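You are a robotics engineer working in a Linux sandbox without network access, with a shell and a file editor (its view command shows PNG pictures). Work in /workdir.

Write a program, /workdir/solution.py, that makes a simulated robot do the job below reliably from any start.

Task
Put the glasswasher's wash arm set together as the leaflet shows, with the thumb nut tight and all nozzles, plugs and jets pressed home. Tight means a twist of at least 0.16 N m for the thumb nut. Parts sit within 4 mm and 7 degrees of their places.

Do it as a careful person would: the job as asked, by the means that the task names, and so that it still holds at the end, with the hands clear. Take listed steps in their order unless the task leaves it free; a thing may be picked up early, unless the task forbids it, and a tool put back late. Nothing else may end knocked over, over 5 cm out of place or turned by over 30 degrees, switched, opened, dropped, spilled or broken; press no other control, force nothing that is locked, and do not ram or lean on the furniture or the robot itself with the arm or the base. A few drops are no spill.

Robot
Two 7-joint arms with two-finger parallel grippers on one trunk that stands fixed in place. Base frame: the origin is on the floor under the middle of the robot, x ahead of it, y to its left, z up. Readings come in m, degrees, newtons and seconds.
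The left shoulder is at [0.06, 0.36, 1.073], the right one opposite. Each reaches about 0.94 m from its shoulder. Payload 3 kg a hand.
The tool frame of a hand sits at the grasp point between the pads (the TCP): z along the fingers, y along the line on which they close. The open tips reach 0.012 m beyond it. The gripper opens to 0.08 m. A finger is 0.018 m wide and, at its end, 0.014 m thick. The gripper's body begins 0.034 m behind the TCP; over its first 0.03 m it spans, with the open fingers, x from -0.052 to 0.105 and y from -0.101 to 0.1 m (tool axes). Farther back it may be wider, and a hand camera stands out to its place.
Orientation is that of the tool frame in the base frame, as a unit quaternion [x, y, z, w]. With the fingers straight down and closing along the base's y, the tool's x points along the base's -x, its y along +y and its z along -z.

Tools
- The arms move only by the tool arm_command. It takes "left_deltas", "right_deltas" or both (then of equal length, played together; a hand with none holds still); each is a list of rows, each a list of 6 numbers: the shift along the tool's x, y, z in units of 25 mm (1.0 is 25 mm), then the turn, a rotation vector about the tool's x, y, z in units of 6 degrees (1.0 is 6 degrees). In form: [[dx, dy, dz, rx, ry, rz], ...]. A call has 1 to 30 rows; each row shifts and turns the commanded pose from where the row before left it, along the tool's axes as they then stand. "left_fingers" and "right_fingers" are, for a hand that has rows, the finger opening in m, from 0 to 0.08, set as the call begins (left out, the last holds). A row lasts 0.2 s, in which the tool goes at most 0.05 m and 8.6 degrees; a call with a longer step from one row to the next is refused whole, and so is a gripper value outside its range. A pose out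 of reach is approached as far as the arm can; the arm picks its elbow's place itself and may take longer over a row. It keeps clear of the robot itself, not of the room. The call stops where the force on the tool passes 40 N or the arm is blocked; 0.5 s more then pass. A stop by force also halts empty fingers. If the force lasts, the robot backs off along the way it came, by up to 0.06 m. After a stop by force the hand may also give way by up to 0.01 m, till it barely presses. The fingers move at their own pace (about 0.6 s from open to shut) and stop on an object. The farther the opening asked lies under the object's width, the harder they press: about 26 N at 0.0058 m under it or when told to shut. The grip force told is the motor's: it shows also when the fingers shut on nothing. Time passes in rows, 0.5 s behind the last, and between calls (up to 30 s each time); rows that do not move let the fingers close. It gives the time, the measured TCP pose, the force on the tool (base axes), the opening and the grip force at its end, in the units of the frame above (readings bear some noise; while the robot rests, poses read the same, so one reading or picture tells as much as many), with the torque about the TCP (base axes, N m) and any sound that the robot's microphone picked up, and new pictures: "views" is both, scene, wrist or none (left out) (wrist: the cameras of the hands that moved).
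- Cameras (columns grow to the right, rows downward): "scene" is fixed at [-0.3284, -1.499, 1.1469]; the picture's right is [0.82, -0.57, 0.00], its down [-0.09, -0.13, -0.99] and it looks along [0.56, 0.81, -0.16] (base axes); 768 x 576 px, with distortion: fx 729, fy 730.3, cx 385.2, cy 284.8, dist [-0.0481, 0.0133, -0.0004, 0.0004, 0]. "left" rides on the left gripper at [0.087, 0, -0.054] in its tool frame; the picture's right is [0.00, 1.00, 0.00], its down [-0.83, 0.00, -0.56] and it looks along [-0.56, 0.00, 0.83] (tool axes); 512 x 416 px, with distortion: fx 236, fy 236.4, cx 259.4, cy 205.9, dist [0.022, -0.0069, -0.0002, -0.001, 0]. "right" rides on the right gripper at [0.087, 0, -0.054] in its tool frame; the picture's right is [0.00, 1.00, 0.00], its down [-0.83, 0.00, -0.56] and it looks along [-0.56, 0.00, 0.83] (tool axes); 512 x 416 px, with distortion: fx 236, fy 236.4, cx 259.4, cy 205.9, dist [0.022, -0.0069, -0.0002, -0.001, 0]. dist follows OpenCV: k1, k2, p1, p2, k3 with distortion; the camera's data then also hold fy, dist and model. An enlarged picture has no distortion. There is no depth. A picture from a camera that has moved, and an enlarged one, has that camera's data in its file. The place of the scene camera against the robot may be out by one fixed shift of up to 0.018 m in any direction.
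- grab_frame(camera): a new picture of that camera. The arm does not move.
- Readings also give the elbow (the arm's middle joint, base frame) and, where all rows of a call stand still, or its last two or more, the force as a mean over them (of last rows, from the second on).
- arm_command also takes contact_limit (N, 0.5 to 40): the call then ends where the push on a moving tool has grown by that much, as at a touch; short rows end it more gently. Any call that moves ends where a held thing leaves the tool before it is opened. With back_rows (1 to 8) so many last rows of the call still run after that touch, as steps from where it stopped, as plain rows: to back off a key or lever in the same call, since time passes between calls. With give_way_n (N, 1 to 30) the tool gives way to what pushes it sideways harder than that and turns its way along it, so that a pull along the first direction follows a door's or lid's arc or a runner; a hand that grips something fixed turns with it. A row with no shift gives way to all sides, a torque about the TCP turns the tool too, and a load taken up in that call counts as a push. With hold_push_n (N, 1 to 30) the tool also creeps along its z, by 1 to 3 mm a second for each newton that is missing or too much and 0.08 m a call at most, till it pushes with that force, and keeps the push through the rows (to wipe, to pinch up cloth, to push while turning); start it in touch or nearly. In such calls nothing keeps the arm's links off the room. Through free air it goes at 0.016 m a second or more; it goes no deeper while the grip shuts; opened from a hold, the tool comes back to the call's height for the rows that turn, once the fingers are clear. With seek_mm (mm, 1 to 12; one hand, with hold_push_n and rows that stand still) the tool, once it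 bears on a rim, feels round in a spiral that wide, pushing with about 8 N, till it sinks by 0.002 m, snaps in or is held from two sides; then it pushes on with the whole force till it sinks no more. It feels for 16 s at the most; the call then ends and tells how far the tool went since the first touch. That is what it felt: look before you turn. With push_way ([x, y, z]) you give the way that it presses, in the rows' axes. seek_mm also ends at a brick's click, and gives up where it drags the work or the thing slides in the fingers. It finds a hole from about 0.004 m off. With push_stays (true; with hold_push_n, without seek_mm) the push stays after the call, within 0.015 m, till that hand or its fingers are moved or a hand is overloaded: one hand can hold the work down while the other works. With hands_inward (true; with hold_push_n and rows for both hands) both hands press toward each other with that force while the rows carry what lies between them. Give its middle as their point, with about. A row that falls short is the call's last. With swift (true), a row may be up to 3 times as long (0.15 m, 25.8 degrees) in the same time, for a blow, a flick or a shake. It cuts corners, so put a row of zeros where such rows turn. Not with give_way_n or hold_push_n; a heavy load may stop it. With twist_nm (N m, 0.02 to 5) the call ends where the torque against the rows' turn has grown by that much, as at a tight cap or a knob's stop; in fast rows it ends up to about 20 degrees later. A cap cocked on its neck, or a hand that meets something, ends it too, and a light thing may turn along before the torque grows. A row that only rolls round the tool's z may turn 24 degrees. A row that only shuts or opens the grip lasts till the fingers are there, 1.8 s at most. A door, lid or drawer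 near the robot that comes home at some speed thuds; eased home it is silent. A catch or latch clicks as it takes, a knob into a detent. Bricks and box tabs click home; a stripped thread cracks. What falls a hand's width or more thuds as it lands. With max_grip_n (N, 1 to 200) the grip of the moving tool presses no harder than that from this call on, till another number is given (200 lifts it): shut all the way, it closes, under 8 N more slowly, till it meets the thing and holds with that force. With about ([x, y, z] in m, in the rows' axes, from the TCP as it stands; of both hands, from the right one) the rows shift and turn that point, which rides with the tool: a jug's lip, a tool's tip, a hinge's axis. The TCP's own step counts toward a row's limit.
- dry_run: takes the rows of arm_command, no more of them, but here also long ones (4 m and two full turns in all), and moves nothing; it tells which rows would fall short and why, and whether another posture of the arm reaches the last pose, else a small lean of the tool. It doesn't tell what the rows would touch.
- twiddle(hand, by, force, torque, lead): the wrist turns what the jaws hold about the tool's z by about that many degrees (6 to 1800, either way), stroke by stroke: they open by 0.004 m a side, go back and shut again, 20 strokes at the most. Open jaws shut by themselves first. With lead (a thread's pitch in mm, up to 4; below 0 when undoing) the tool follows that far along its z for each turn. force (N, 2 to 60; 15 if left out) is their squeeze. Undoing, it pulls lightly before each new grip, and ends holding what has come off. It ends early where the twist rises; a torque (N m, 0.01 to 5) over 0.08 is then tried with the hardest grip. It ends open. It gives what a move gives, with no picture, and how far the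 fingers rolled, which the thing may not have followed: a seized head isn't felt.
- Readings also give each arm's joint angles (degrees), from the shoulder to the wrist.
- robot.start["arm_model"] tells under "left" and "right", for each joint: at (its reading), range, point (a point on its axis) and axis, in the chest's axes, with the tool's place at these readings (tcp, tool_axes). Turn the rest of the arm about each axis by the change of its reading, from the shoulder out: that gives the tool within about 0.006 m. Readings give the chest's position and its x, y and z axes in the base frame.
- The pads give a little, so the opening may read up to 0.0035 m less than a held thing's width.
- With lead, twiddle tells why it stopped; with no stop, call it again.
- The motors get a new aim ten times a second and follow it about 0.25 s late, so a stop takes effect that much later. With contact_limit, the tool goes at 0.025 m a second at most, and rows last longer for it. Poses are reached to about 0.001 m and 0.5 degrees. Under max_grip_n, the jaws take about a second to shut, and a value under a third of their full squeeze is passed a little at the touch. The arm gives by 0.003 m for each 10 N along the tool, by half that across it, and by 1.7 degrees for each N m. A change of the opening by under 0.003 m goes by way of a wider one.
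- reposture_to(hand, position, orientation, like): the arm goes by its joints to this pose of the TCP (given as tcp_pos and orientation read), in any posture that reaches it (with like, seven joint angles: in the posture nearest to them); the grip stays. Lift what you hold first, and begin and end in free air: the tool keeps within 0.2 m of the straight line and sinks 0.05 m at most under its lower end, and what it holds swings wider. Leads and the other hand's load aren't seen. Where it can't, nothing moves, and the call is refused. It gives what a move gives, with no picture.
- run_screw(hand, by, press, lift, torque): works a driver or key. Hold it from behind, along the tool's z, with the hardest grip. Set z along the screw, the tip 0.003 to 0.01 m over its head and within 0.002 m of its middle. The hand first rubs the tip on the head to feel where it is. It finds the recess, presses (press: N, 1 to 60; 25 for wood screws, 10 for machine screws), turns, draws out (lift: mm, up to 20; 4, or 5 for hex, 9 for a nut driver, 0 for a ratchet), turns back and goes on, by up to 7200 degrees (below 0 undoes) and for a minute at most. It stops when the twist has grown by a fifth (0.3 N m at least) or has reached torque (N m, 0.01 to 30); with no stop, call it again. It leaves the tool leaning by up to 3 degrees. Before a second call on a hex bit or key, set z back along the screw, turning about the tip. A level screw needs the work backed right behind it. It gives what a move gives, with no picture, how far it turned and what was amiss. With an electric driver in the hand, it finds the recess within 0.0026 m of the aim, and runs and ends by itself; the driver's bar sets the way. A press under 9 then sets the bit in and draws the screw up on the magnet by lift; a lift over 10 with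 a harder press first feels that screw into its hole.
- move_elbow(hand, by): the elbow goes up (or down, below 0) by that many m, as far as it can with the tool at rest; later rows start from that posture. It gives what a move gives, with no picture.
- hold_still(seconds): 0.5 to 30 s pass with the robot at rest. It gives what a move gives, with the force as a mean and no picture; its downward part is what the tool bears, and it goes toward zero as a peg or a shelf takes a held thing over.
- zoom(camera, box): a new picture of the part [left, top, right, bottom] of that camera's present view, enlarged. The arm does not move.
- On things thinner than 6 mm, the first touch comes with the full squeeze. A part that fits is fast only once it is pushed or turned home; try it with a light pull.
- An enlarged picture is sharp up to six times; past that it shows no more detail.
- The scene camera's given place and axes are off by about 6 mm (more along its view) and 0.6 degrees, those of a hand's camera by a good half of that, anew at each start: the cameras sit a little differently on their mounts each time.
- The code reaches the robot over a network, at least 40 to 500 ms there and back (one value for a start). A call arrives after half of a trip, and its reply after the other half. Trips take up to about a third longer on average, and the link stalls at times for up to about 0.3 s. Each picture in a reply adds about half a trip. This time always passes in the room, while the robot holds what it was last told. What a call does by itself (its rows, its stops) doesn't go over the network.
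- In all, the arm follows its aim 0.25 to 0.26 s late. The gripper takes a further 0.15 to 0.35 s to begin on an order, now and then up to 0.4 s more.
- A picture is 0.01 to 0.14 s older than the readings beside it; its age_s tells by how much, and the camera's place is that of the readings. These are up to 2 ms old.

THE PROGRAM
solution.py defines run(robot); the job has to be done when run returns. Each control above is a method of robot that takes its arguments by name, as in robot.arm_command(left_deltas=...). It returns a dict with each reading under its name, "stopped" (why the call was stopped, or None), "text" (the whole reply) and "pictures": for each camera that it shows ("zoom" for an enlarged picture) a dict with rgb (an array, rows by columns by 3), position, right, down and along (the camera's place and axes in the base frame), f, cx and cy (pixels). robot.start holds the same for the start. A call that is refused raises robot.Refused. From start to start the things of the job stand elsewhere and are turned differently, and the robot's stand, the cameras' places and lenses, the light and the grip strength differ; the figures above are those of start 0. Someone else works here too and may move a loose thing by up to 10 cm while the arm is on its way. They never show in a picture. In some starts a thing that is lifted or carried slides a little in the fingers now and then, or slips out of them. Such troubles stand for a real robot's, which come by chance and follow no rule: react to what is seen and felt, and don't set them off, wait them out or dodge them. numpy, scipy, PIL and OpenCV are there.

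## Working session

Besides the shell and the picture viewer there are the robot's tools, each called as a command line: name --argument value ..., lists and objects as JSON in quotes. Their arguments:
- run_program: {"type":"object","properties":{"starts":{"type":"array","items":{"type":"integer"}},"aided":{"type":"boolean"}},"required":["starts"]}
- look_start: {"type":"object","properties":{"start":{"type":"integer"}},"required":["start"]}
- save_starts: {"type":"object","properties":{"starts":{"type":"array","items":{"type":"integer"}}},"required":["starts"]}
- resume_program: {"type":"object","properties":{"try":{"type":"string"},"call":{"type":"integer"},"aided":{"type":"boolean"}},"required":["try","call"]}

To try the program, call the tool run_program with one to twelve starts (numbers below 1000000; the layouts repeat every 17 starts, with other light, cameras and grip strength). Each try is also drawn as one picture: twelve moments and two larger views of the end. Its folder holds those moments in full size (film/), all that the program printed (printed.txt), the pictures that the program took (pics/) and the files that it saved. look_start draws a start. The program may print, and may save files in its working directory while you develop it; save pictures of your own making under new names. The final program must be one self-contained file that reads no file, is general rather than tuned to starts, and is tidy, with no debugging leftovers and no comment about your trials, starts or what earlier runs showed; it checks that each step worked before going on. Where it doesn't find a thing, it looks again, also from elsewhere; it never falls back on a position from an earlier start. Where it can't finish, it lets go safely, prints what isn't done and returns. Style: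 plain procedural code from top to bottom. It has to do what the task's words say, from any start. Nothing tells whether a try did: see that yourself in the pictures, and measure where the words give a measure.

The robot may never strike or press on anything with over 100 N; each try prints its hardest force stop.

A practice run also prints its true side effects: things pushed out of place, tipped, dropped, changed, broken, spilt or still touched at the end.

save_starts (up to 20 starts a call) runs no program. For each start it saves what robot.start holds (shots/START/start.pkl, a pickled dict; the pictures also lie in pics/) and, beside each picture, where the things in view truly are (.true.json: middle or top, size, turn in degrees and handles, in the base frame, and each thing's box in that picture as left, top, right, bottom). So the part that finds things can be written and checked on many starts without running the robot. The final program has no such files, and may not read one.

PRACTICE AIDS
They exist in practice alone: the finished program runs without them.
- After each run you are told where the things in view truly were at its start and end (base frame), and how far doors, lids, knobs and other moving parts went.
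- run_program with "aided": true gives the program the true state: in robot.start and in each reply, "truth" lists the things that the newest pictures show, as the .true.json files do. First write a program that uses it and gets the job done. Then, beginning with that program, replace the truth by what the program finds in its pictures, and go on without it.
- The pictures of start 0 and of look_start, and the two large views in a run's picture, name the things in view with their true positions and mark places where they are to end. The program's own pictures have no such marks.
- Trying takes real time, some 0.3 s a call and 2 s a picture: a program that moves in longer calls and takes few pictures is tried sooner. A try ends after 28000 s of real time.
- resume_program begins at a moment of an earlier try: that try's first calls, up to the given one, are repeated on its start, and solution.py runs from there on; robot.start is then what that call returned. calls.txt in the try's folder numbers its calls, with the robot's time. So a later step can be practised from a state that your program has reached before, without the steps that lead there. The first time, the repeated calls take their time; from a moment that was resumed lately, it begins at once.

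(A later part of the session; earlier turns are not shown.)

run_program --starts '[52,53,54,55,56,59,62,64,65,67]'

```text
start 52: the program ran to its end; ended at 1735 s after 876 calls; force stops 0; side effects: none; picture: runs/018_start52/film.png
truly, at the start (base frame, m): spindle hub middle [0.571, 0.126, 0.787], turned -45.0 degrees; intake strainer middle [0.422, 0.349, 0.754], turned 0.0 degrees; bearing ring middle [0.426, 0.206, 0.744], turned 8.0 degrees; bearing ring middle [0.364, 0.24, 0.744], turned 158.0 degrees; wash arm middle [0.555, 0.49, 0.765], turned 0.0 degrees; rinse arm middle [0.555, 0.417, 0.759], turned 0.0 degrees; thumb nut middle [0.575, 0.284, 0.758], turned 28.0 degrees; wash nozzle middle [0.564, -0.301, 0.756], turned -144.0 degrees; wash nozzle middle [0.582, -0.226, 0.756], turned 17.0 degrees; wash nozzle middle [0.504, -0.234, 0.756], turned 38.0 degrees; wash nozzle middle [0.589, -0.018, 0.752], turned 22.0 degrees; wash nozzle middle [0.513, -0.169, 0.756], turned 83.0 degrees; wash nozzle middle [0.664, -0.312, 0.756], turned 61.0 degrees; flushing plug middle [0.773, -0.166, 0.751], turned -158.0 degrees; flushing plug middle [0.615, -0.318, 0.755], turned 56.0 degrees; rinse jet middle [0.366, 0.187, 0.751], turned -138.0 degrees
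truly, at the end (base frame, m): spindle hub middle [0.571, 0.126, 0.787], turned -45.0 degrees; intake strainer middle [0.571, 0.126, 0.762], turned -45.0 degrees; bearing ring middle [0.571, 0.126, 0.778], turned 1.0 degrees; bearing ring middle [0.571, 0.127, 0.816], turned -47.0 degrees; wash arm middle [0.571, 0.126, 0.795], turned -177.0 degrees; rinse arm middle [0.571, 0.127, 0.805], turned 91.0 degrees; thumb nut middle [0.571, 0.126, 0.835], turned 155.0 degrees; wash nozzle middle [0.473, 0.121, 0.801], turned 173.0 degrees; wash nozzle middle [0.502, 0.122, 0.8], turned -39.0 degrees; wash nozzle middle [0.64, 0.131, 0.801], turned -47.0 degrees; wash nozzle middle [0.531, 0.124, 0.801], turned -54.0 degrees; wash nozzle middle [0.611, 0.129, 0.802], turned -4.0 degrees; wash nozzle middle [0.669, 0.132, 0.801], turned 25.0 degrees; flushing plug middle [0.701, 0.134, 0.8], turned 76.0 degrees; flushing plug middle [0.441, 0.119, 0.8], turned 14.0 degrees; rinse jet middle [0.569, 0.184, 0.815], turned 37.0 degrees
Trouble: the jet is not where it was.
Trouble: the jet did not go into its hole.
Trouble: the jet did not go into its hole.
The wash arm set is together.

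start 53: the program ran to its end; ended at 1246 s after 527 calls; force stops 0; side effects: none; picture: runs/018_start53/film.png
truly, at the start (base frame, m): spindle hub middle [0.548, 0.037, 0.787], turned 73.0 degrees; intake strainer middle [0.674, 0.219, 0.754], turned 147.0 degrees; bearing ring middle [0.749, 0.004, 0.744], turned 26.0 degrees; bearing ring middle [0.464, 0.232, 0.744], turned -127.0 degrees; wash arm middle [0.628, 0.485, 0.753], turned 177.0 degrees; rinse arm middle [0.568, 0.332, 0.758], turned -173.0 degrees; thumb nut middle [0.702, 0.133, 0.754], turned -10.0 degrees; wash nozzle middle [0.622, -0.41, 0.756], turned 94.0 degrees; wash nozzle middle [0.699, 0.066, 0.752], turned 47.0 degrees; wash nozzle middle [0.556, -0.197, 0.756], turned 88.0 degrees; wash nozzle middle [0.603, -0.368, 0.756], turned 137.0 degrees; wash nozzle middle [0.711, -0.417, 0.756], turned -115.0 degrees; wash nozzle middle [0.727, -0.193, 0.756], turned 10.0 degrees; flushing plug middle [0.509, -0.326, 0.755], turned 0.0 degrees; flushing plug middle [0.632, -0.219, 0.756], turned -110.0 degrees; rinse jet middle [0.778, -0.189, 0.755], turned -30.0 degrees
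truly, at the end (base frame, m): spindle hub middle [0.548, 0.037, 0.787], turned 73.0 degrees; intake strainer middle [0.548, 0.037, 0.762], turned 179.0 degrees; bearing ring middle [0.547, 0.037, 0.778], turned 115.0 degrees; bearing ring middle [0.548, 0.037, 0.816], turned 92.0 degrees; wash arm middle [0.547, 0.037, 0.795], turned 129.0 degrees; rinse arm middle [0.547, 0.037, 0.805], turned 37.0 degrees; thumb nut middle [0.548, 0.037, 0.835], turned 129.0 degrees; wash nozzle middle [0.609, -0.039, 0.801], turned 163.0 degrees; wash nozzle middle [0.522, 0.068, 0.801], turned 55.0 degrees; wash nozzle middle [0.573, 0.006, 0.801], turned 159.0 degrees; wash nozzle middle [0.591, -0.017, 0.801], turned -65.0 degrees; wash nozzle middle [0.504, 0.091, 0.801], turned 63.0 degrees; flushing plug middle [0.466, 0.138, 0.8], turned 84.0 degrees; flushing plug middle [0.629, -0.065, 0.8], turned -10.0 degrees; rinse jet middle [0.461, -0.027, 0.815], turned -39.0 degrees; rinse jet middle [0.501, 0.002, 0.815], turned -97.0 degrees
The wash arm set is together.

start 54: the program ran to its end; ended at 1307 s after 632 calls; force stops 0; side effects: none; picture: runs/018_start54/film.png
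truly, at the start (base frame, m): spindle hub middle [0.593, 0.063, 0.787], turned 15.0 degrees; intake strainer middle [0.705, 0.285, 0.754], turned -90.0 degrees; bearing ring middle [0.582, 0.322, 0.748], turned 147.0 degrees; bearing ring middle [0.457, 0.098, 0.744], turned 93.0 degrees; wash arm middle [0.517, 0.376, 0.767], turned -123.0 degrees; rinse arm middle [0.536, 0.2, 0.752], turned -4.0 degrees; thumb nut middle [0.444, -0.077, 0.754], turned -117.0 degrees; wash nozzle middle [0.75, -0.431, 0.752], turned -122.0 degrees; wash nozzle middle [0.678, -0.296, 0.756], turned -138.0 degrees; wash nozzle middle [0.459, -0.362, 0.756], turned -66.0 degrees; wash nozzle middle [0.539, -0.229, 0.756], turned 145.0 degrees; wash nozzle middle [0.616, -0.143, 0.756], turned 50.0 degrees; wash nozzle middle [0.512, -0.142, 0.756], turned 42.0 degrees; flushing plug middle [0.471, -0.235, 0.755], turned 135.0 degrees; flushing plug middle [0.466, -0.173, 0.755], turned 73.0 degrees; rinse jet middle [0.418, -0.411, 0.751], turned -2.0 degrees
truly, at the end (base frame, m): spindle hub middle [0.593, 0.063, 0.787], turned 15.0 degrees; intake strainer middle [0.594, 0.063, 0.762], turned -45.0 degrees; bearing ring middle [0.593, 0.063, 0.816], turned 102.0 degrees; bearing ring middle [0.593, 0.063, 0.778], turned 93.0 degrees; wash arm middle [0.594, 0.063, 0.795], turned 5.0 degrees; rinse arm middle [0.593, 0.063, 0.805], turned -86.0 degrees; thumb nut middle [0.593, 0.063, 0.835], turned -4.0 degrees; wash nozzle middle [0.691, 0.071, 0.801], turned -162.0 degrees; wash nozzle middle [0.662, 0.069, 0.8], turned -150.0 degrees; wash nozzle middle [0.496, 0.055, 0.801], turned -106.0 degrees; wash nozzle middle [0.525, 0.058, 0.8], turned 105.0 degrees; wash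 nozzle middle [0.554, 0.06, 0.801], turned -6.0 degrees; wash nozzle middle [0.634, 0.067, 0.801], turned 150.0 degrees; flushing plug middle [0.723, 0.074, 0.8], turned -145.0 degrees; flushing plug middle [0.464, 0.053, 0.799], turned 47.0 degrees; rinse jet middle [0.589, 0.122, 0.815], turned 62.0 degrees
Trouble: the jet is not where it was.
Trouble: the jet cannot be gripped where it is.
Trouble: the jet cannot be gripped where it is.
Trouble: the jet cannot be gripped where it is.
dev cap reached

start 55: the program ran to its end; ended at 1392 s after 681 calls; force stops 0; side effects: none; picture: runs/018_start55/film.png
truly, at the start (base frame, m): spindle hub middle [0.608, -0.043, 0.787], turned -101.0 degrees; intake strainer middle [0.467, -0.003, 0.75], turned 88.0 degrees; bearing ring middle [0.671, -0.18, 0.744], turned -23.0 degrees; bearing ring middle [0.401, -0.019, 0.744], turned 68.0 degrees; wash arm middle [0.648, 0.328, 0.767], turned 174.0 degrees; rinse arm middle [0.519, 0.247, 0.756], turned -177.0 degrees; thumb nut middle [0.5, 0.111, 0.758], turned 78.0 degrees; wash nozzle middle [0.416, -0.192, 0.752], turned -124.0 degrees; wash nozzle middle [0.372, -0.53, 0.752], turned -69.0 degrees; wash nozzle middle [0.832, -0.336, 0.752], turned -4.0 degrees; wash nozzle middle [0.429, -0.152, 0.752], turned 49.0 degrees; wash nozzle middle [0.533, -0.431, 0.756], turned -43.0 degrees; wash nozzle middle [0.574, -0.584, 0.752], turned 92.0 degrees; flushing plug middle [0.612, -0.258, 0.751], turned 97.0 degrees; flushing plug middle [0.584, -0.51, 0.755], turned -115.0 degrees; rinse jet middle [0.379, -0.067, 0.751], turned 32.0 degrees
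truly, at the end (base frame, m): spindle hub middle [0.608, -0.043, 0.787], turned -101.0 degrees; intake strainer middle [0.608, -0.043, 0.762], turned 58.0 degrees; bearing ring middle [0.608, -0.043, 0.778], turned 35.0 degrees; bearing ring middle [0.608, -0.043, 0.816], turned -13.0 degrees; wash arm middle [0.608, -0.043, 0.795], turned 98.0 degrees; rinse arm middle [0.608, -0.043, 0.805], turned 8.0 degrees; thumb nut middle [0.608, -0.043, 0.835], turned 144.0 degrees; wash nozzle middle [0.595, 0.053, 0.801], turned 70.0 degrees; wash nozzle middle [0.617, -0.112, 0.801], turned 16.0 degrees; wash nozzle middle [0.603, -0.004, 0.801], turned -144.0 degrees; wash nozzle middle [0.613, -0.083, 0.801], turned 69.0 degrees; wash nozzle middle [0.599, 0.025, 0.801], turned -8.0 degrees; wash nozzle middle [0.621, -0.141, 0.801], turned 175.0 degrees; flushing plug middle [0.591, 0.08, 0.806], turned -172.0 degrees; flushing plug middle [0.584, -0.51, 0.755], turned -115.0 degrees; rinse jet middle [0.379, -0.067, 0.751], turned 32.0 degrees
Trouble: the nozzle is not where it was.
Trouble: a plug is not pressed home.
Trouble: a plug is not pressed home.
Trouble: the plug is not where it was.
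Trouble: the plug is not where it was.
Trouble: the plug is not where it was.
dev cap reached

start 56: the program ran to its end; ended at 1370 s after 625 calls; force stops 0; side effects: none; picture: runs/018_start56/film.png
truly, at the start (base frame, m): spindle hub middle [0.555, -0.066, 0.787], turned -6.0 degrees; intake strainer middle [0.637, 0.089, 0.75], turned -69.0 degrees; bearing ring middle [0.431, 0.248, 0.748], turned 12.0 degrees; bearing ring middle [0.5, 0.242, 0.748], turned 159.0 degrees; wash arm middle [0.6, 0.427, 0.763], turned -159.0 degrees; rinse arm middle [0.685, 0.24, 0.76], turned -12.0 degrees; thumb nut middle [0.4, -0.013, 0.754], turned -41.0 degrees; wash nozzle middle [0.363, -0.529, 0.752], turned 32.0 degrees; wash nozzle middle [0.607, -0.2, 0.752], turned -99.0 degrees; wash nozzle middle [0.454, -0.311, 0.756], turned 60.0 degrees; wash nozzle middle [0.482, -0.514, 0.752], turned -2.0 degrees; wash nozzle middle [0.682, -0.012, 0.752], turned -146.0 degrees; wash nozzle middle [0.389, -0.19, 0.747], turned -174.0 degrees; flushing plug middle [0.492, -0.398, 0.755], turned -155.0 degrees; flushing plug middle [0.349, -0.215, 0.751], turned -155.0 degrees; rinse jet middle [0.7, -0.18, 0.751], turned 104.0 degrees
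truly, at the end (base frame, m): spindle hub middle [0.555, -0.066, 0.787], turned -6.0 degrees; intake strainer middle [0.556, -0.066, 0.762], turned -114.0 degrees; bearing ring middle [0.556, -0.065, 0.816], turned -91.0 degrees; bearing ring middle [0.556, -0.065, 0.778], turned 129.0 degrees; wash arm middle [0.556, -0.065, 0.795], turned 137.0 degrees; rinse arm middle [0.556, -0.065, 0.805], turned -132.0 degrees; thumb nut middle [0.555, -0.066, 0.835], turned -30.0 degrees; wash nozzle middle [0.627, -0.132, 0.801], turned 152.0 degrees; wash nozzle middle [0.585, -0.093, 0.801], turned -38.0 degrees; wash nozzle middle [0.505, -0.018, 0.8], turned 138.0 degrees; wash nozzle middle [0.606, -0.112, 0.801], turned 59.0 degrees; wash nozzle middle [0.526, -0.038, 0.801], turned -6.0 degrees; wash nozzle middle [0.484, 0.002, 0.8], turned -68.0 degrees; flushing plug middle [0.651, -0.154, 0.8], turned -94.0 degrees; flushing plug middle [0.461, 0.023, 0.8], turned -61.0 degrees; rinse jet middle [0.483, -0.145, 0.815], turned 127.0 degrees
The wash arm set is together.

start 59: the program ran to its end; ended at 1155 s after 558 calls; force stops 0; side effects: none; picture: runs/018_start59/film.png
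truly, at the start (base frame, m): spindle hub middle [0.641, 0.053, 0.787], turned -89.0 degrees; intake strainer middle [0.716, 0.191, 0.75], turned 147.0 degrees; bearing ring middle [0.517, -0.025, 0.744], turned 40.0 degrees; bearing ring middle [0.692, 0.333, 0.748], turned 54.0 degrees; wash arm middle [0.629, 0.511, 0.763], turned -170.0 degrees; rinse arm middle [0.627, 0.279, 0.758], turned 90.0 degrees; thumb nut middle [0.489, 0.174, 0.754], turned 177.0 degrees; wash nozzle middle [0.51, -0.078, 0.752], turned 83.0 degrees; wash nozzle middle [0.503, -0.422, 0.747], turned -179.0 degrees; wash nozzle middle [0.744, -0.061, 0.752], turned 65.0 degrees; wash nozzle middle [0.456, -0.221, 0.752], turned -63.0 degrees; wash nozzle middle [0.689, -0.291, 0.756], turned 148.0 degrees; wash nozzle middle [0.516, -0.295, 0.756], turned -80.0 degrees; flushing plug middle [0.527, -0.133, 0.755], turned 33.0 degrees; flushing plug middle [0.784, -0.226, 0.755], turned -147.0 degrees; rinse jet middle [0.733, -0.094, 0.746], turned -178.0 degrees
truly, at the end (base frame, m): spindle hub middle [0.641, 0.053, 0.787], turned -89.0 degrees; intake strainer middle [0.642, 0.053, 0.762], turned -32.0 degrees; bearing ring middle [0.641, 0.053, 0.778], turned 51.0 degrees; bearing ring middle [0.641, 0.053, 0.816], turned 116.0 degrees; wash arm middle [0.641, 0.053, 0.795], turned 104.0 degrees; rinse arm middle [0.641, 0.053, 0.805], turned -167.0 degrees; thumb nut middle [0.641, 0.053, 0.835], turned -103.0 degrees; wash nozzle middle [0.631, 0.091, 0.8], turned 80.0 degrees; wash nozzle middle [0.617, 0.148, 0.801], turned -66.0 degrees; wash nozzle middle [0.65, 0.014, 0.801], turned 138.0 degrees; wash nozzle middle [0.624, 0.12, 0.801], turned -19.0 degrees;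 wash nozzle middle [0.657, -0.014, 0.801], turned -153.0 degrees; wash nozzle middle [0.664, -0.043, 0.801], turned -38.0 degrees; flushing plug middle [0.672, -0.074, 0.8], turned 63.0 degrees; flushing plug middle [0.61, 0.179, 0.799], turned -105.0 degrees; rinse jet middle [0.746, 0.076, 0.814], turned 158.0 degrees
The wash arm set is together.

start 62: the program ran to its end; ended at 1497 s after 661 calls; force stops 1, the hardest at 40 N; side effects: none; picture: runs/018_start62/film.png
truly, at the start (base frame, m): spindle hub middle [0.459, 0.065, 0.787], turned 96.0 degrees; intake strainer middle [0.62, 0.258, 0.754], turned 94.0 degrees; bearing ring middle [0.328, 0.041, 0.744], turned -100.0 degrees; bearing ring middle [0.382, 0.444, 0.748], turned -78.0 degrees; wash arm middle [0.558, 0.495, 0.767], turned -164.0 degrees; rinse arm middle [0.55, 0.406, 0.757], turned 0.0 degrees; thumb nut middle [0.503, 0.249, 0.758], turned -13.0 degrees; wash nozzle middle [0.652, -0.217, 0.756], turned 95.0 degrees; wash nozzle middle [0.355, -0.246, 0.756], turned -161.0 degrees; wash nozzle middle [0.399, -0.354, 0.756], turned -153.0 degrees; wash nozzle middle [0.6, 0.071, 0.752], turned 140.0 degrees; wash nozzle middle [0.4, -0.061, 0.747], turned -5.0 degrees; wash nozzle middle [0.559, -0.228, 0.756], turned 118.0 degrees; flushing plug middle [0.417, -0.214, 0.755], turned -93.0 degrees; flushing plug middle [0.55, -0.371, 0.755], turned -165.0 degrees; rinse jet middle [0.601, -0.04, 0.751], turned 143.0 degrees
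truly, at the end (base frame, m): spindle hub middle [0.45, 0.092, 0.787], turned 128.0 degrees; intake strainer middle [0.45, 0.092, 0.762], turned -177.0 degrees; bearing ring middle [0.45, 0.093, 0.778], turned -84.0 degrees; bearing ring middle [0.462, 0.281, 0.758], turned -150.0 degrees; wash arm middle [0.45, 0.092, 0.795], turned -106.0 degrees; rinse arm middle [0.45, 0.092, 0.805], turned 167.0 degrees; thumb nut middle [0.45, 0.092, 0.835], turned 76.0 degrees; wash nozzle middle [0.468, 0.159, 0.801], turned -71.0 degrees; wash nozzle middle [0.431, 0.026, 0.801], turned 46.0 degrees; wash nozzle middle [0.461, 0.131, 0.801], turned -98.0 degrees; wash nozzle middle [0.424, -0.002, 0.801], turned 54.0 degrees; wash nozzle middle [0.439, 0.054, 0.801], turned -17.0 degrees; flushing plug middle [0.485, 0.218, 0.8], turned 85.0 degrees; flushing plug middle [0.415, -0.033, 0.8], turned 45.0 degrees; rinse jet middle [0.555, 0.067, 0.814], turned -92.0 degrees; rinse jet middle [0.345, 0.117, 0.814], turned 45.0 degrees
Trouble: the jet did not go into its hole.
The wash arm set is together.

start 64: the program ran to its end; ended at 1750 s after 856 calls; force stops 0; side effects: none; picture: runs/018_start64/film.png
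truly, at the start (base frame, m): spindle hub middle [0.606, 0.101, 0.787], turned 173.0 degrees; intake strainer middle [0.453, 0.103, 0.75], turned 90.0 degrees; bearing ring middle [0.428, 0.029, 0.744], turned -52.0 degrees; bearing ring middle [0.554, 0.247, 0.748], turned 70.0 degrees; wash arm middle [0.603, 0.507, 0.764], turned 13.0 degrees; thumb nut middle [0.575, 0.315, 0.758], turned -94.0 degrees; wash nozzle middle [0.616, -0.449, 0.752], turned -47.0 degrees; wash nozzle middle [0.534, -0.049, 0.752], turned 92.0 degrees; wash nozzle middle [0.519, -0.012, 0.752], turned -157.0 degrees; wash nozzle middle [0.412, -0.07, 0.752], turned 37.0 degrees; wash nozzle middle [0.555, -0.207, 0.756], turned -141.0 degrees; wash nozzle middle [0.78, -0.229, 0.747], turned 116.0 degrees; flushing plug middle [0.401, -0.313, 0.755], turned -145.0 degrees; flushing plug middle [0.676, -0.457, 0.751], turned -115.0 degrees; rinse jet middle [0.566, -0.313, 0.755], turned 130.0 degrees; rinse jet middle [0.596, -0.286, 0.755], turned 3.0 degrees
truly, at the end (base frame, m): spindle hub middle [0.606, 0.101, 0.787], turned 173.0 degrees; intake strainer middle [0.605, 0.1, 0.762], turned 91.0 degrees; bearing ring middle [0.605, 0.101, 0.816], turned -131.0 degrees; bearing ring middle [0.606, 0.101, 0.778], turned 74.0 degrees; wash arm middle [0.606, 0.101, 0.795], turned -46.0 degrees; rinse arm middle [0.605, 0.1, 0.805], turned -136.0 degrees; thumb nut middle [0.606, 0.101, 0.835], turned -74.0 degrees; wash nozzle middle [0.673, 0.03, 0.801], turned 56.0 degrees; wash nozzle middle [0.578, 0.13, 0.801], turned 92.0 degrees; wash nozzle middle [0.633, 0.072, 0.801], turned -154.0 degrees; wash nozzle middle [0.653, 0.051, 0.801], turned 111.0 degrees; wash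 nozzle middle [0.558, 0.151, 0.801], turned -67.0 degrees; wash nozzle middle [0.538, 0.172, 0.801], turned -148.0 degrees; flushing plug middle [0.695, 0.007, 0.8], turned -176.0 degrees; flushing plug middle [0.515, 0.195, 0.8], turned -12.0 degrees; rinse jet middle [0.528, 0.025, 0.815], turned 172.0 degrees
Trouble: the fingers met something on their way down.
Trouble: the rinse arm is not where it was.
Trouble: the rinse arm is not where it was.
Trouble: the plug did not go into its hole.
The wash arm set is together.

start 65: the program ran to its end; ended at 1034 s after 527 calls; force stops 0; side effects: none; picture: runs/018_start65/film.png
truly, at the start (base frame, m): spindle hub middle [0.547, 0.024, 0.787], turned -175.0 degrees; intake strainer middle [0.576, 0.309, 0.754], turned 2.0 degrees; bearing ring middle [0.498, 0.154, 0.744], turned 65.0 degrees; bearing ring middle [0.511, 0.56, 0.744], turned 35.0 degrees; wash arm middle [0.526, 0.437, 0.766], turned 0.0 degrees; rinse arm middle [0.327, 0.186, 0.747], turned -82.0 degrees; thumb nut middle [0.399, 0.108, 0.754], turned -84.0 degrees; wash nozzle middle [0.414, 0.028, 0.752], turned -46.0 degrees; wash nozzle middle [0.327, -0.276, 0.752], turned 130.0 degrees; wash nozzle middle [0.514, -0.268, 0.756], turned 49.0 degrees; wash nozzle middle [0.638, -0.3, 0.756], turned 52.0 degrees; wash nozzle middle [0.699, -0.208, 0.752], turned 0.0 degrees; wash nozzle middle [0.437, -0.049, 0.752], turned -120.0 degrees; flushing plug middle [0.583, -0.378, 0.755], turned -105.0 degrees; flushing plug middle [0.455, -0.246, 0.756], turned -118.0 degrees; rinse jet middle [0.316, -0.314, 0.751], turned -72.0 degrees
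truly, at the end (base frame, m): spindle hub middle [0.547, 0.024, 0.787], turned -175.0 degrees; intake strainer middle [0.547, 0.024, 0.762], turned 17.0 degrees; bearing ring middle [0.547, 0.024, 0.778], turned 66.0 degrees; bearing ring middle [0.547, 0.024, 0.816], turned -89.0 degrees; wash arm middle [0.547, 0.024, 0.795], turned -46.0 degrees; rinse arm middle [0.547, 0.024, 0.805], turned -139.0 degrees; thumb nut middle [0.547, 0.024, 0.835], turned 41.0 degrees; wash nozzle middle [0.574, -0.005, 0.801], turned 86.0 degrees; wash nozzle middle [0.499, 0.074, 0.801], turned 91.0 degrees; wash nozzle middle [0.614, -0.047, 0.801], turned 142.0 degrees; wash nozzle middle [0.594, -0.026, 0.801], turned 102.0 degrees; wash nozzle middle [0.519, 0.053, 0.801], turned -156.0 degrees; flushing plug middle [0.636, -0.07, 0.8], turned 179.0 degrees; flushing plug middle [0.457, 0.118, 0.799], turned -119.0 degrees; rinse jet middle [0.627, 0.095, 0.814], turned -41.0 degrees; rinse jet middle [0.465, -0.048, 0.815], turned -45.0 degrees
The wash arm set is together.

start 67: the program ran to its end; ended at 1282 s after 625 calls; force stops 0; side effects: none; picture: runs/018_start67/film.png
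truly, at the start (base frame, m): spindle hub middle [0.643, -0.001, 0.787], turned -95.0 degrees; intake strainer middle [0.768, 0.296, 0.754], turned -23.0 degrees; bearing ring middle [0.661, 0.127, 0.744], turned 110.0 degrees; bearing ring middle [0.49, 0.095, 0.744], turned 172.0 degrees; wash arm middle [0.675, 0.428, 0.767], turned -8.0 degrees; rinse arm middle [0.585, 0.237, 0.757], turned -11.0 degrees; thumb nut middle [0.507, 0.15, 0.754], turned -176.0 degrees; wash nozzle middle [0.504, -0.075, 0.752], turned -112.0 degrees; wash nozzle middle [0.773, -0.062, 0.752], turned 97.0 degrees; wash nozzle middle [0.736, -0.247, 0.756], turned -132.0 degrees; wash nozzle middle [0.617, -0.123, 0.752], turned -108.0 degrees; wash nozzle middle [0.748, -0.372, 0.756], turned -11.0 degrees; wash nozzle middle [0.476, -0.455, 0.752], turned 144.0 degrees; flushing plug middle [0.473, 0.05, 0.751], turned 179.0 degrees; flushing plug middle [0.524, -0.026, 0.751], turned 0.0 degrees; rinse jet middle [0.804, -0.383, 0.755], turned 47.0 degrees
truly, at the end (base frame, m): spindle hub middle [0.643, -0.001, 0.787], turned -95.0 degrees; intake strainer middle [0.643, -0.001, 0.762], turned -24.0 degrees; bearing ring middle [0.643, -0.001, 0.778], turned 93.0 degrees; bearing ring middle [0.643, -0.001, 0.816], turned 135.0 degrees; wash arm middle [0.643, -0.002, 0.795], turned -84.0 degrees; rinse arm middle [0.643, -0.002, 0.805], turned -175.0 degrees; thumb nut middle [0.643, -0.001, 0.835], turned -106.0 degrees; wash nozzle middle [0.636, 0.067, 0.8], turned -168.0 degrees; wash nozzle middle [0.639, 0.038, 0.801], turned 15.0 degrees; wash nozzle middle [0.65, -0.07, 0.801], turned -96.0 degrees; wash nozzle middle [0.647, -0.042, 0.801], turned -89.0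 degrees; wash nozzle middle [0.653, -0.099, 0.8], turned 39.0 degrees; flushing plug middle [0.63, 0.127, 0.8], turned -161.0 degrees; flushing plug middle [0.656, -0.131, 0.801], turned -52.0 degrees; rinse jet middle [0.535, -0.01, 0.815], turned 37.0 degrees; rinse jet middle [0.701, 0.003, 0.815], turned 117.0 degrees
Trouble: the wash arm caught on the spindle.
The wash arm set is together.
```

```bash
cd /workdir && grep -n "TROUBLE" runs/018_start*/log.txt | cut -c1-200; for s in runs/018_start*; do tail -1 $s/log.txt | cut -c1-300; done; grep -n "slide_on\|start_nut\|tighten_nut\|force" runs/018_start62/log.txt | cut -c1-220 | head -40
```

```text
runs/018_start52/log.txt:1024:   !! TROUBLE examine the jet is not where it was
runs/018_start52/log.txt:1231:  !! TROUBLE insert the jet did not go into its hole
runs/018_start52/log.txt:1557:  !! TROUBLE insert the jet did not go into its hole
runs/018_start54/log.txt:989:  !! TROUBLE press_home the jet is not where it was
runs/018_start54/log.txt:1036:  !! TROUBLE drag the jet cannot be gripped where it is
runs/018_start54/log.txt:1082:  !! TROUBLE drag the jet cannot be gripped where it is
runs/018_start54/log.txt:1128:  !! TROUBLE drag the jet cannot be gripped where it is
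runs/018_start54/log.txt:1174:  !! TROUBLE drag the jet cannot be gripped where it is
runs/018_start55/log.txt:457:   !! TROUBLE examine the nozzle is not where it was
runs/018_start55/log.txt:908:  !! TROUBLE press_home a plug is not pressed home
runs/018_start55/log.txt:971:  !! TROUBLE press_home a plug is not pressed home
runs/018_start55/log.txt:1022:  !! TROUBLE press_home the plug is not where it was
runs/018_start55/log.txt:1074:  !! TROUBLE press_home the plug is not where it was
runs/018_start55/log.txt:1126:  !! TROUBLE press_home the plug is not where it was
runs/018_start55/log.txt:1210:  !! TROUBLE press_home the plug is not where it was
runs/018_start62/log.txt:926:  !! TROUBLE insert the jet did not go into its hole
runs/018_start64/log.txt:244:  !! TROUBLE take the fingers met something on their way down
runs/018_start64/log.txt:323:   !! TROUBLE examine the rinse arm is not where it was
runs/018_start64/log.txt:397:  !! TROUBLE inspect_side the rinse arm is not where it was
runs/018_start64/log.txt:1202:  !! TROUBLE insert the plug did not go into its hole
runs/018_start67/log.txt:174:   !! TROUBLE work_past the wash arm caught on the spindle
calls 876 views 202 cpu 205.2862 wall 3459.6211 rss 300 {'hold_still': [1.0, 1.0], 'arm_command': [621.0, 2557.0], 'grab_frame': [4.0, 8.0], 'zoom': [248.0, 423.0], 'twiddle': [2.0, 158.0]}
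calls 527 views 128 cpu 120.456 wall 2488.897 rss 298 {'hold_still': [1.0, 1.0], 'arm_command': [382.0, 1774.0], 'grab_frame': [4.0, 8.0], 'zoom': [138.0, 296.0], 'twiddle': [2.0, 166.0]}
calls 632 views 147 cpu 208.8413 wall 2438.3203 rss 305 {'hold_still': [1.0, 1.0], 'arm_command': [420.0, 1622.0], 'grab_frame': [4.0, 8.0], 'zoom': [205.0, 341.0], 'twiddle': [2.0, 146.0]}
calls 681 views 156 cpu 235.4928 wall 2448.5466 rss 304 {'hold_still': [1.0, 1.0], 'arm_command': [422.0, 1519.0], 'grab_frame': [4.0, 7.0], 'zoom': [250.0, 397.0], 'reposture_to': [2.0, 6.0], 'twiddle': [2.0, 154.0]}
calls 625 views 143 cpu 153.2574 wall 2670.9125 rss 297 {'hold_still': [1.0, 1.0], 'arm_command': [462.0, 1910.0], 'grab_frame': [4.0, 7.0], 'zoom': [153.0, 280.0], 'twiddle': [3.0, 206.0], 'reposture_to': [2.0, 6.0]}
calls 558 views 132 cpu 132.3197 wall 2370.1173 rss 296 {'hold_still': [1.0, 1.0], 'arm_command': [409.0, 1743.0], 'grab_frame': [4.0, 8.0], 'zoom': [142.0, 239.0], 'twiddle': [2.0, 150.0]}
calls 661 views 155 cpu 155.0167 wall 2841.0613 rss 302 {'hold_still': [1.0, 1.0], 'arm_command': [477.0, 2054.0], 'grab_frame': [4.0, 8.0], 'zoom': [177.0, 355.0], 'twiddle': [2.0, 149.0]}
calls 856 views 204 cpu 310.3016 wall 3384.4214 rss 300 {'hold_still': [1.0, 1.0], 'arm_command': [575.0, 2325.0], 'grab_frame': [4.0, 8.0], 'zoom': [274.0, 437.0], 'twiddle': [2.0, 178.0]}
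calls 527 views 128 cpu 138.4563 wall 2169.8818 rss 299 {'hold_still': [1.0, 1.0], 'arm_command': [382.0, 1537.0], 'grab_frame': [4.0, 7.0], 'zoom': [138.0, 214.0], 'twiddle': [2.0, 150.0]}
calls 625 views 141 cpu 158.2494 wall 2507.3863 rss 299 {'hold_still': [1.0, 1.0], 'arm_command': [453.0, 1763.0], 'grab_frame': [4.0, 9.0], 'zoom': [163.0, 264.0], 'reposture_to': [2.0, 7.0], 'twiddle': [2.0, 186.0]}
43:  #36 t=80.2  n=24 contact_limit=3 | l p[478.2, 350.5, 756.1] F[0.6, -0.8, 0.2] T[0.04, -0.04, 0.01] w9.8 g0.1 q[5, 23, -2, 150, 7, 8, -49] stopped in row 18 (left hand): the force on the tool changed by as much as wa
44:  #37 t=81.6  n=9 contact_limit=3 | l p[478.1, 350.4, 756.1] F[-0.3, 0.2, -0.3] T[0.02, 0.02, 0.0] w9.8 g0.1 q[5, 23, -2, 150, 7, 8, -49] stopped in row 2 (left hand): the force on the tool changed by as much as was a
66: > slide_on left <hub [457.8, 64.9, 740.1]> P[457.8, 64.9, 752.1]z[0.0, 0.0, 1.0]y60.0
104: > slide_on right <hub [457.8, 64.9, 740.1]> P[457.8, 64.9, 774.1]z[0.0, 0.0, 1.0]y-15.0
116:   #82 t=172.9  n=19 contact_limit=4 | r p[460.5, 64.7, 832.9] F[-0.8, -0.5, -0.3] T[0.0, 0.0, 0.02] w29.2 g21.0 q[40, 27, 7, 120, -6, 34, -40] stopped in row 15 (right hand): the force on the tool changed by as much
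117:   #83 t=175.0  n=8 contact_limit=4 | r p[460.5, 64.7, 832.6] F[0.0, -0.5, 0.2] T[0.0, 0.02, 0.01] w29.2 g20.7 q[39, 28, 7, 119, -5, 35, -40] stopped in row 6 (right hand): the force on the tool changed by as much as
118:   #84 t=176.8  n=8 contact_limit=4 | r p[459.9, 65.3, 832.0] F[-0.1, 0.3, -1.3] T[0.0, -0.02, 0.0] w29.2 g21.3 q[38, 28, 8, 119, -7, 34, -45] stopped in row 5 (right hand): the force on the tool changed by as much a
119:   #85 t=180.5  n=18 contact_limit=4 | r p[461.5, 64.8, 833.6] F[-1.1, -0.3, 0.3] T[0.0, 0.01, 0.0] w28.9 g20.4 q[39, 28, 8, 119, -6, 34, -40] stopped in row 13 (right hand): the force on the tool changed by as much 
120:   #86 t=182.4  n=9 contact_limit=4 | r p[461.3, 64.8, 833.5] F[-0.1, 0.7, 0.9] T[-0.03, -0.02, -0.01] w28.9 g21.5 q[39, 28, 8, 119, -6, 34, -40] stopped in row 5 (right hand): the force on the tool changed by as muc
121:   #87 t=184.1  n=9 contact_limit=4 | r p[461.5, 66.3, 834.2] F[-2.2, 0.8, 0.1] T[0.03, 0.04, 0.0] w28.9 g20.9 q[38, 28, 9, 119, -7, 34, -45] stopped in row 4 (right hand): the force on the tool changed by as much as
149: > slide_on left <hub [457.8, 64.9, 740.1]> P[457.8, 64.9, 782.1]z[0.0, 0.0, 1.0]y-60.0
160:   #111 t=234.8  n=20 contact_limit=4 | l p[479.8, 29.8, 832.9] F[-1.0, -1.0, -1.8] T[-0.04, -0.03, -0.02] w31.9 g21.2 q[38, 21, 0, 130, 1, 28, -23] stopped in row 20 (left hand): the force on the tool changed by as 
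186: > slide_on left <wash arm [457.8, 64.9, 782.1]> P[457.8, 64.9, 798.1]z[0.0, 0.0, 1.0]y30.0
198:   #133 t=276.1  n=20 contact_limit=4 | l p[431.7, 48.4, 835.2] F[-0.2, 0.4, -1.7] T[-0.04, 0.03, -0.02] w21.9 g21.3 q[29, 15, 10, 140, -6, 25, -106] stopped in row 16 (left hand): the force on the tool changed by as
199:   #134 t=277.9  n=9 contact_limit=4 | l p[431.7, 48.2, 835.1] F[-0.9, -0.2, -1.4] T[0.02, 0.0, -0.03] w21.9 g21.1 q[29, 15, 10, 140, -6, 24, -106] stopped in row 5 (left hand): the force on the tool changed by as mu
200:   #135 t=279.8  n=9 contact_limit=4 | l p[433.3, 45.3, 834.9] F[0.4, 0.6, -1.6] T[-0.05, 0.05, 0.04] w21.9 g21.3 q[30, 16, 9, 140, -6, 25, -99] stopped in row 5 (left hand): the force on the tool changed by as much 
201:   #136 t=283.1  n=18 contact_limit=4 | l p[433.3, 48.3, 836.5] F[0.9, 0.4, -2.9] T[-0.03, 0.07, 0.0] w21.9 g21.1 q[28, 15, 11, 140, -6, 25, -106] stopped in row 11 (left hand): the force on the tool changed by as mu
202:   #137 t=285.0  n=11 contact_limit=4 | l p[433.2, 48.4, 836.4] F[0.3, -0.4, -2.2] T[0.0, 0.04, 0.0] w21.9 g20.9 q[28, 15, 11, 140, -6, 25, -106] stopped in row 5 (left hand): the force on the tool changed by as much
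203:   #138 t=287.0  n=11 contact_limit=4 | l p[434.4, 45.5, 834.8] F[0.2, -0.1, -0.3] T[-0.02, -0.02, 0.06] w21.9 g21.2 q[30, 16, 10, 139, -6, 26, -99] stopped in row 6 (left hand): the force on the tool changed by as m
204:   #139 t=291.5  n=18 contact_limit=4 | l p[431.4, 49.4, 832.4] F[1.5, -0.2, -2.2] T[-0.06, 0.04, -0.04] w21.9 g21.4 q[28, 16, 11, 140, -7, 25, -106] stopped in row 18 (left hand): the force on the tool changed by as
228: > slide_on left <hub [457.8, 64.9, 740.1]> P[457.8, 64.9, 812.1]z[0.0, 0.0, 1.0]y-120.0
264: > start_nut left <hub [457.8, 64.9, 740.1]> P[457.8, 64.9, 821.1]z[0.0, 0.0, 1.0]y75.0
275:  #181 t=367.4  n=9 contact_limit=3 | l p[457.3, 64.7, 858.8] F[0.3, -1.0, -0.7] T[0.02, -0.02, -0.03] w32.8 g21.0 q[37, 13, -1, 138, -1, 29, 53] stopped in row 4 (left hand): the force on the tool changed by as much
280: > tighten_nut
286:  #190 t=450.2 twiddle hand=left by=1500 force=20 torque=0.25 lead=1.25 | l p[458.8, 65.3, 843.7] F[0.0, 0.6, 0.0] T[0.03, 0.04, 0.02] w50.7 g0.0 q[-21, 27, 54, 136, -42, 35, -196]  fingers rolled: 1080.0 strokes: 7
287:  #191 t=519.5 twiddle hand=left by=1500 force=20 torque=0.25 lead=1.25 | l p[458.7, 64.9, 840.9] F[0.6, -0.5, 0.4] T[0.02, 0.01, -0.06] w50.2 g0.2 q[-11, 22, 44, 137, -33, 30, -135] the twist at the wrist rose to th
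291:   #194 t=530.4  n=22 contact_limit=3 | l p[458.2, 65.2, 861.2] F[-0.3, -0.2, 0.3] T[0.0, 0.01, 0.02] w0.0 g15.0 q[3, 15, 32, 138, -16, 30, -34] stopped in row 18 (left hand): the force on the tool changed by as much
292:   #195 t=531.9  n=7 contact_limit=3 | l p[458.3, 65.2, 861.2] F[0.0, 0.2, 0.5] T[-0.01, -0.01, 0.0] w0.0 g14.9 q[3, 15, 32, 138, -16, 30, -34] stopped in row 3 (left hand): the force on the tool changed by as much a
333:   #217 t=581.2  n=22 contact_limit=3 | r p[481.5, 26.1, 823.6] F[-0.7, 0.4, 0.6] T[0.02, 0.03, 0.02] w13.8 g21.0 q[30, 27, 10, 123, 35, 31, -114] stopped in row 15 (right hand): the force on the tool changed by as m
382:   #239 t=627.5  n=22 contact_limit=3 | r p[436.4, 104.3, 824.1] F[-0.7, -0.5, 1.8] T[-0.03, 0.0, 0.01] w13.8 g21.0 q[70, 33, -14, 114, -36, 42, -64] stopped in row 17 (right hand): the force on the tool changed by a
431:   #262 t=677.5  n=8 contact_limit=3 | r p[427.1, 126.4, 817.2] F[-0.4, 0.4, 1.3] T[0.03, -0.01, -0.01] w13.9 g20.8 q[66, 37, -11, 105, -4, 49, -43] stopped in row 5 (right hand): the force on the tool changed by as 
479:   #284 t=722.3  n=21 contact_limit=3 | r p[492.8, 0.8, 817.1] F[-0.9, 0.9, 1.2] T[0.05, 0.01, 0.01] w14.1 g21.3 q[35, 26, 4, 126, 18, 26, -96] stopped in row 16 (right hand): the force on the tool changed by as much
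529:   #307 t=769.6  n=9 contact_limit=3 | r p[505.3, -23.0, 816.3] F[0.0, -0.5, 0.8] T[-0.03, 0.04, -0.03] w13.8 g20.8 q[41, 27, -2, 123, -13, 32, -68] stopped in row 5 (right hand): the force on the tool changed by as 
578:   #330 t=821.5  n=22 contact_limit=3 | l p[411.3, 161.8, 817.0] F[0.2, -0.7, 1.3] T[-0.01, -0.01, 0.03] w13.9 g20.9 q[-4, 15, 18, 151, 92, 46, -167] stopped in row 18 (left hand): the force on the tool changed by as
608:  #343 t=849.2  n=12 contact_limit=3 | l p[410.2, 150.4, 822.4] F[-0.2, 0.0, 1.0] T[0.02, -0.01, 0.0] w0.0 g16.5 q[4, 10, 24, 154, -14, 17, -34] stopped in row 10 (left hand): the force on the tool changed by as much
650:   #364 t=890.7  n=9 contact_limit=3 | r p[524.6, -50.0, 814.1] F[-0.2, 0.1, 2.3] T[0.03, -0.02, -0.03] w21.1 g20.9 q[31, 26, 2, 125, 8, 28, -94] stopped in row 3 (right hand): the force on the tool changed by as muc
673:   #376 t=913.8  n=9 contact_limit=3 | r p[528.6, -47.6, 814.0] F[0.0, -0.3, 2.5] T[0.04, 0.02, 0.0] w21.1 g21.3 q[29, 27, 4, 124, 7, 29, -95] stopped in row 4 (right hand): the force on the tool changed by as much a
695:   #387 t=934.2  n=22 contact_limit=3 | r p[527.4, -47.5, 814.4] F[1.0, -1.1, 0.9] T[-0.02, 0.0, 0.0] w21.1 g21.2 q[26, 27, 7, 124, 10, 29, -98] stopped in row 21 (right hand): the force on the tool changed by as muc
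746:   #411 t=986.8  n=9 contact_limit=3 | r p[391.6, 180.5, 814.3] F[0.8, -1.1, 0.3] T[-0.02, 0.02, 0.01] w20.4 g20.8 q[60, 39, 2, 100, -18, 51, -46] stopped in row 6 (right hand): the force on the tool changed by as mu
795:   #433 t=1032.6  n=21 contact_limit=3 | r p[409.1, 36.3, 833.4] F[-0.7, -0.7, 1.5] T[0.03, -0.03, -0.02] w11.4 g21.2 q[60, 20, -11, 137, 2, 15, 19] stopped in row 15 (right hand): the force on the tool changed by as
```

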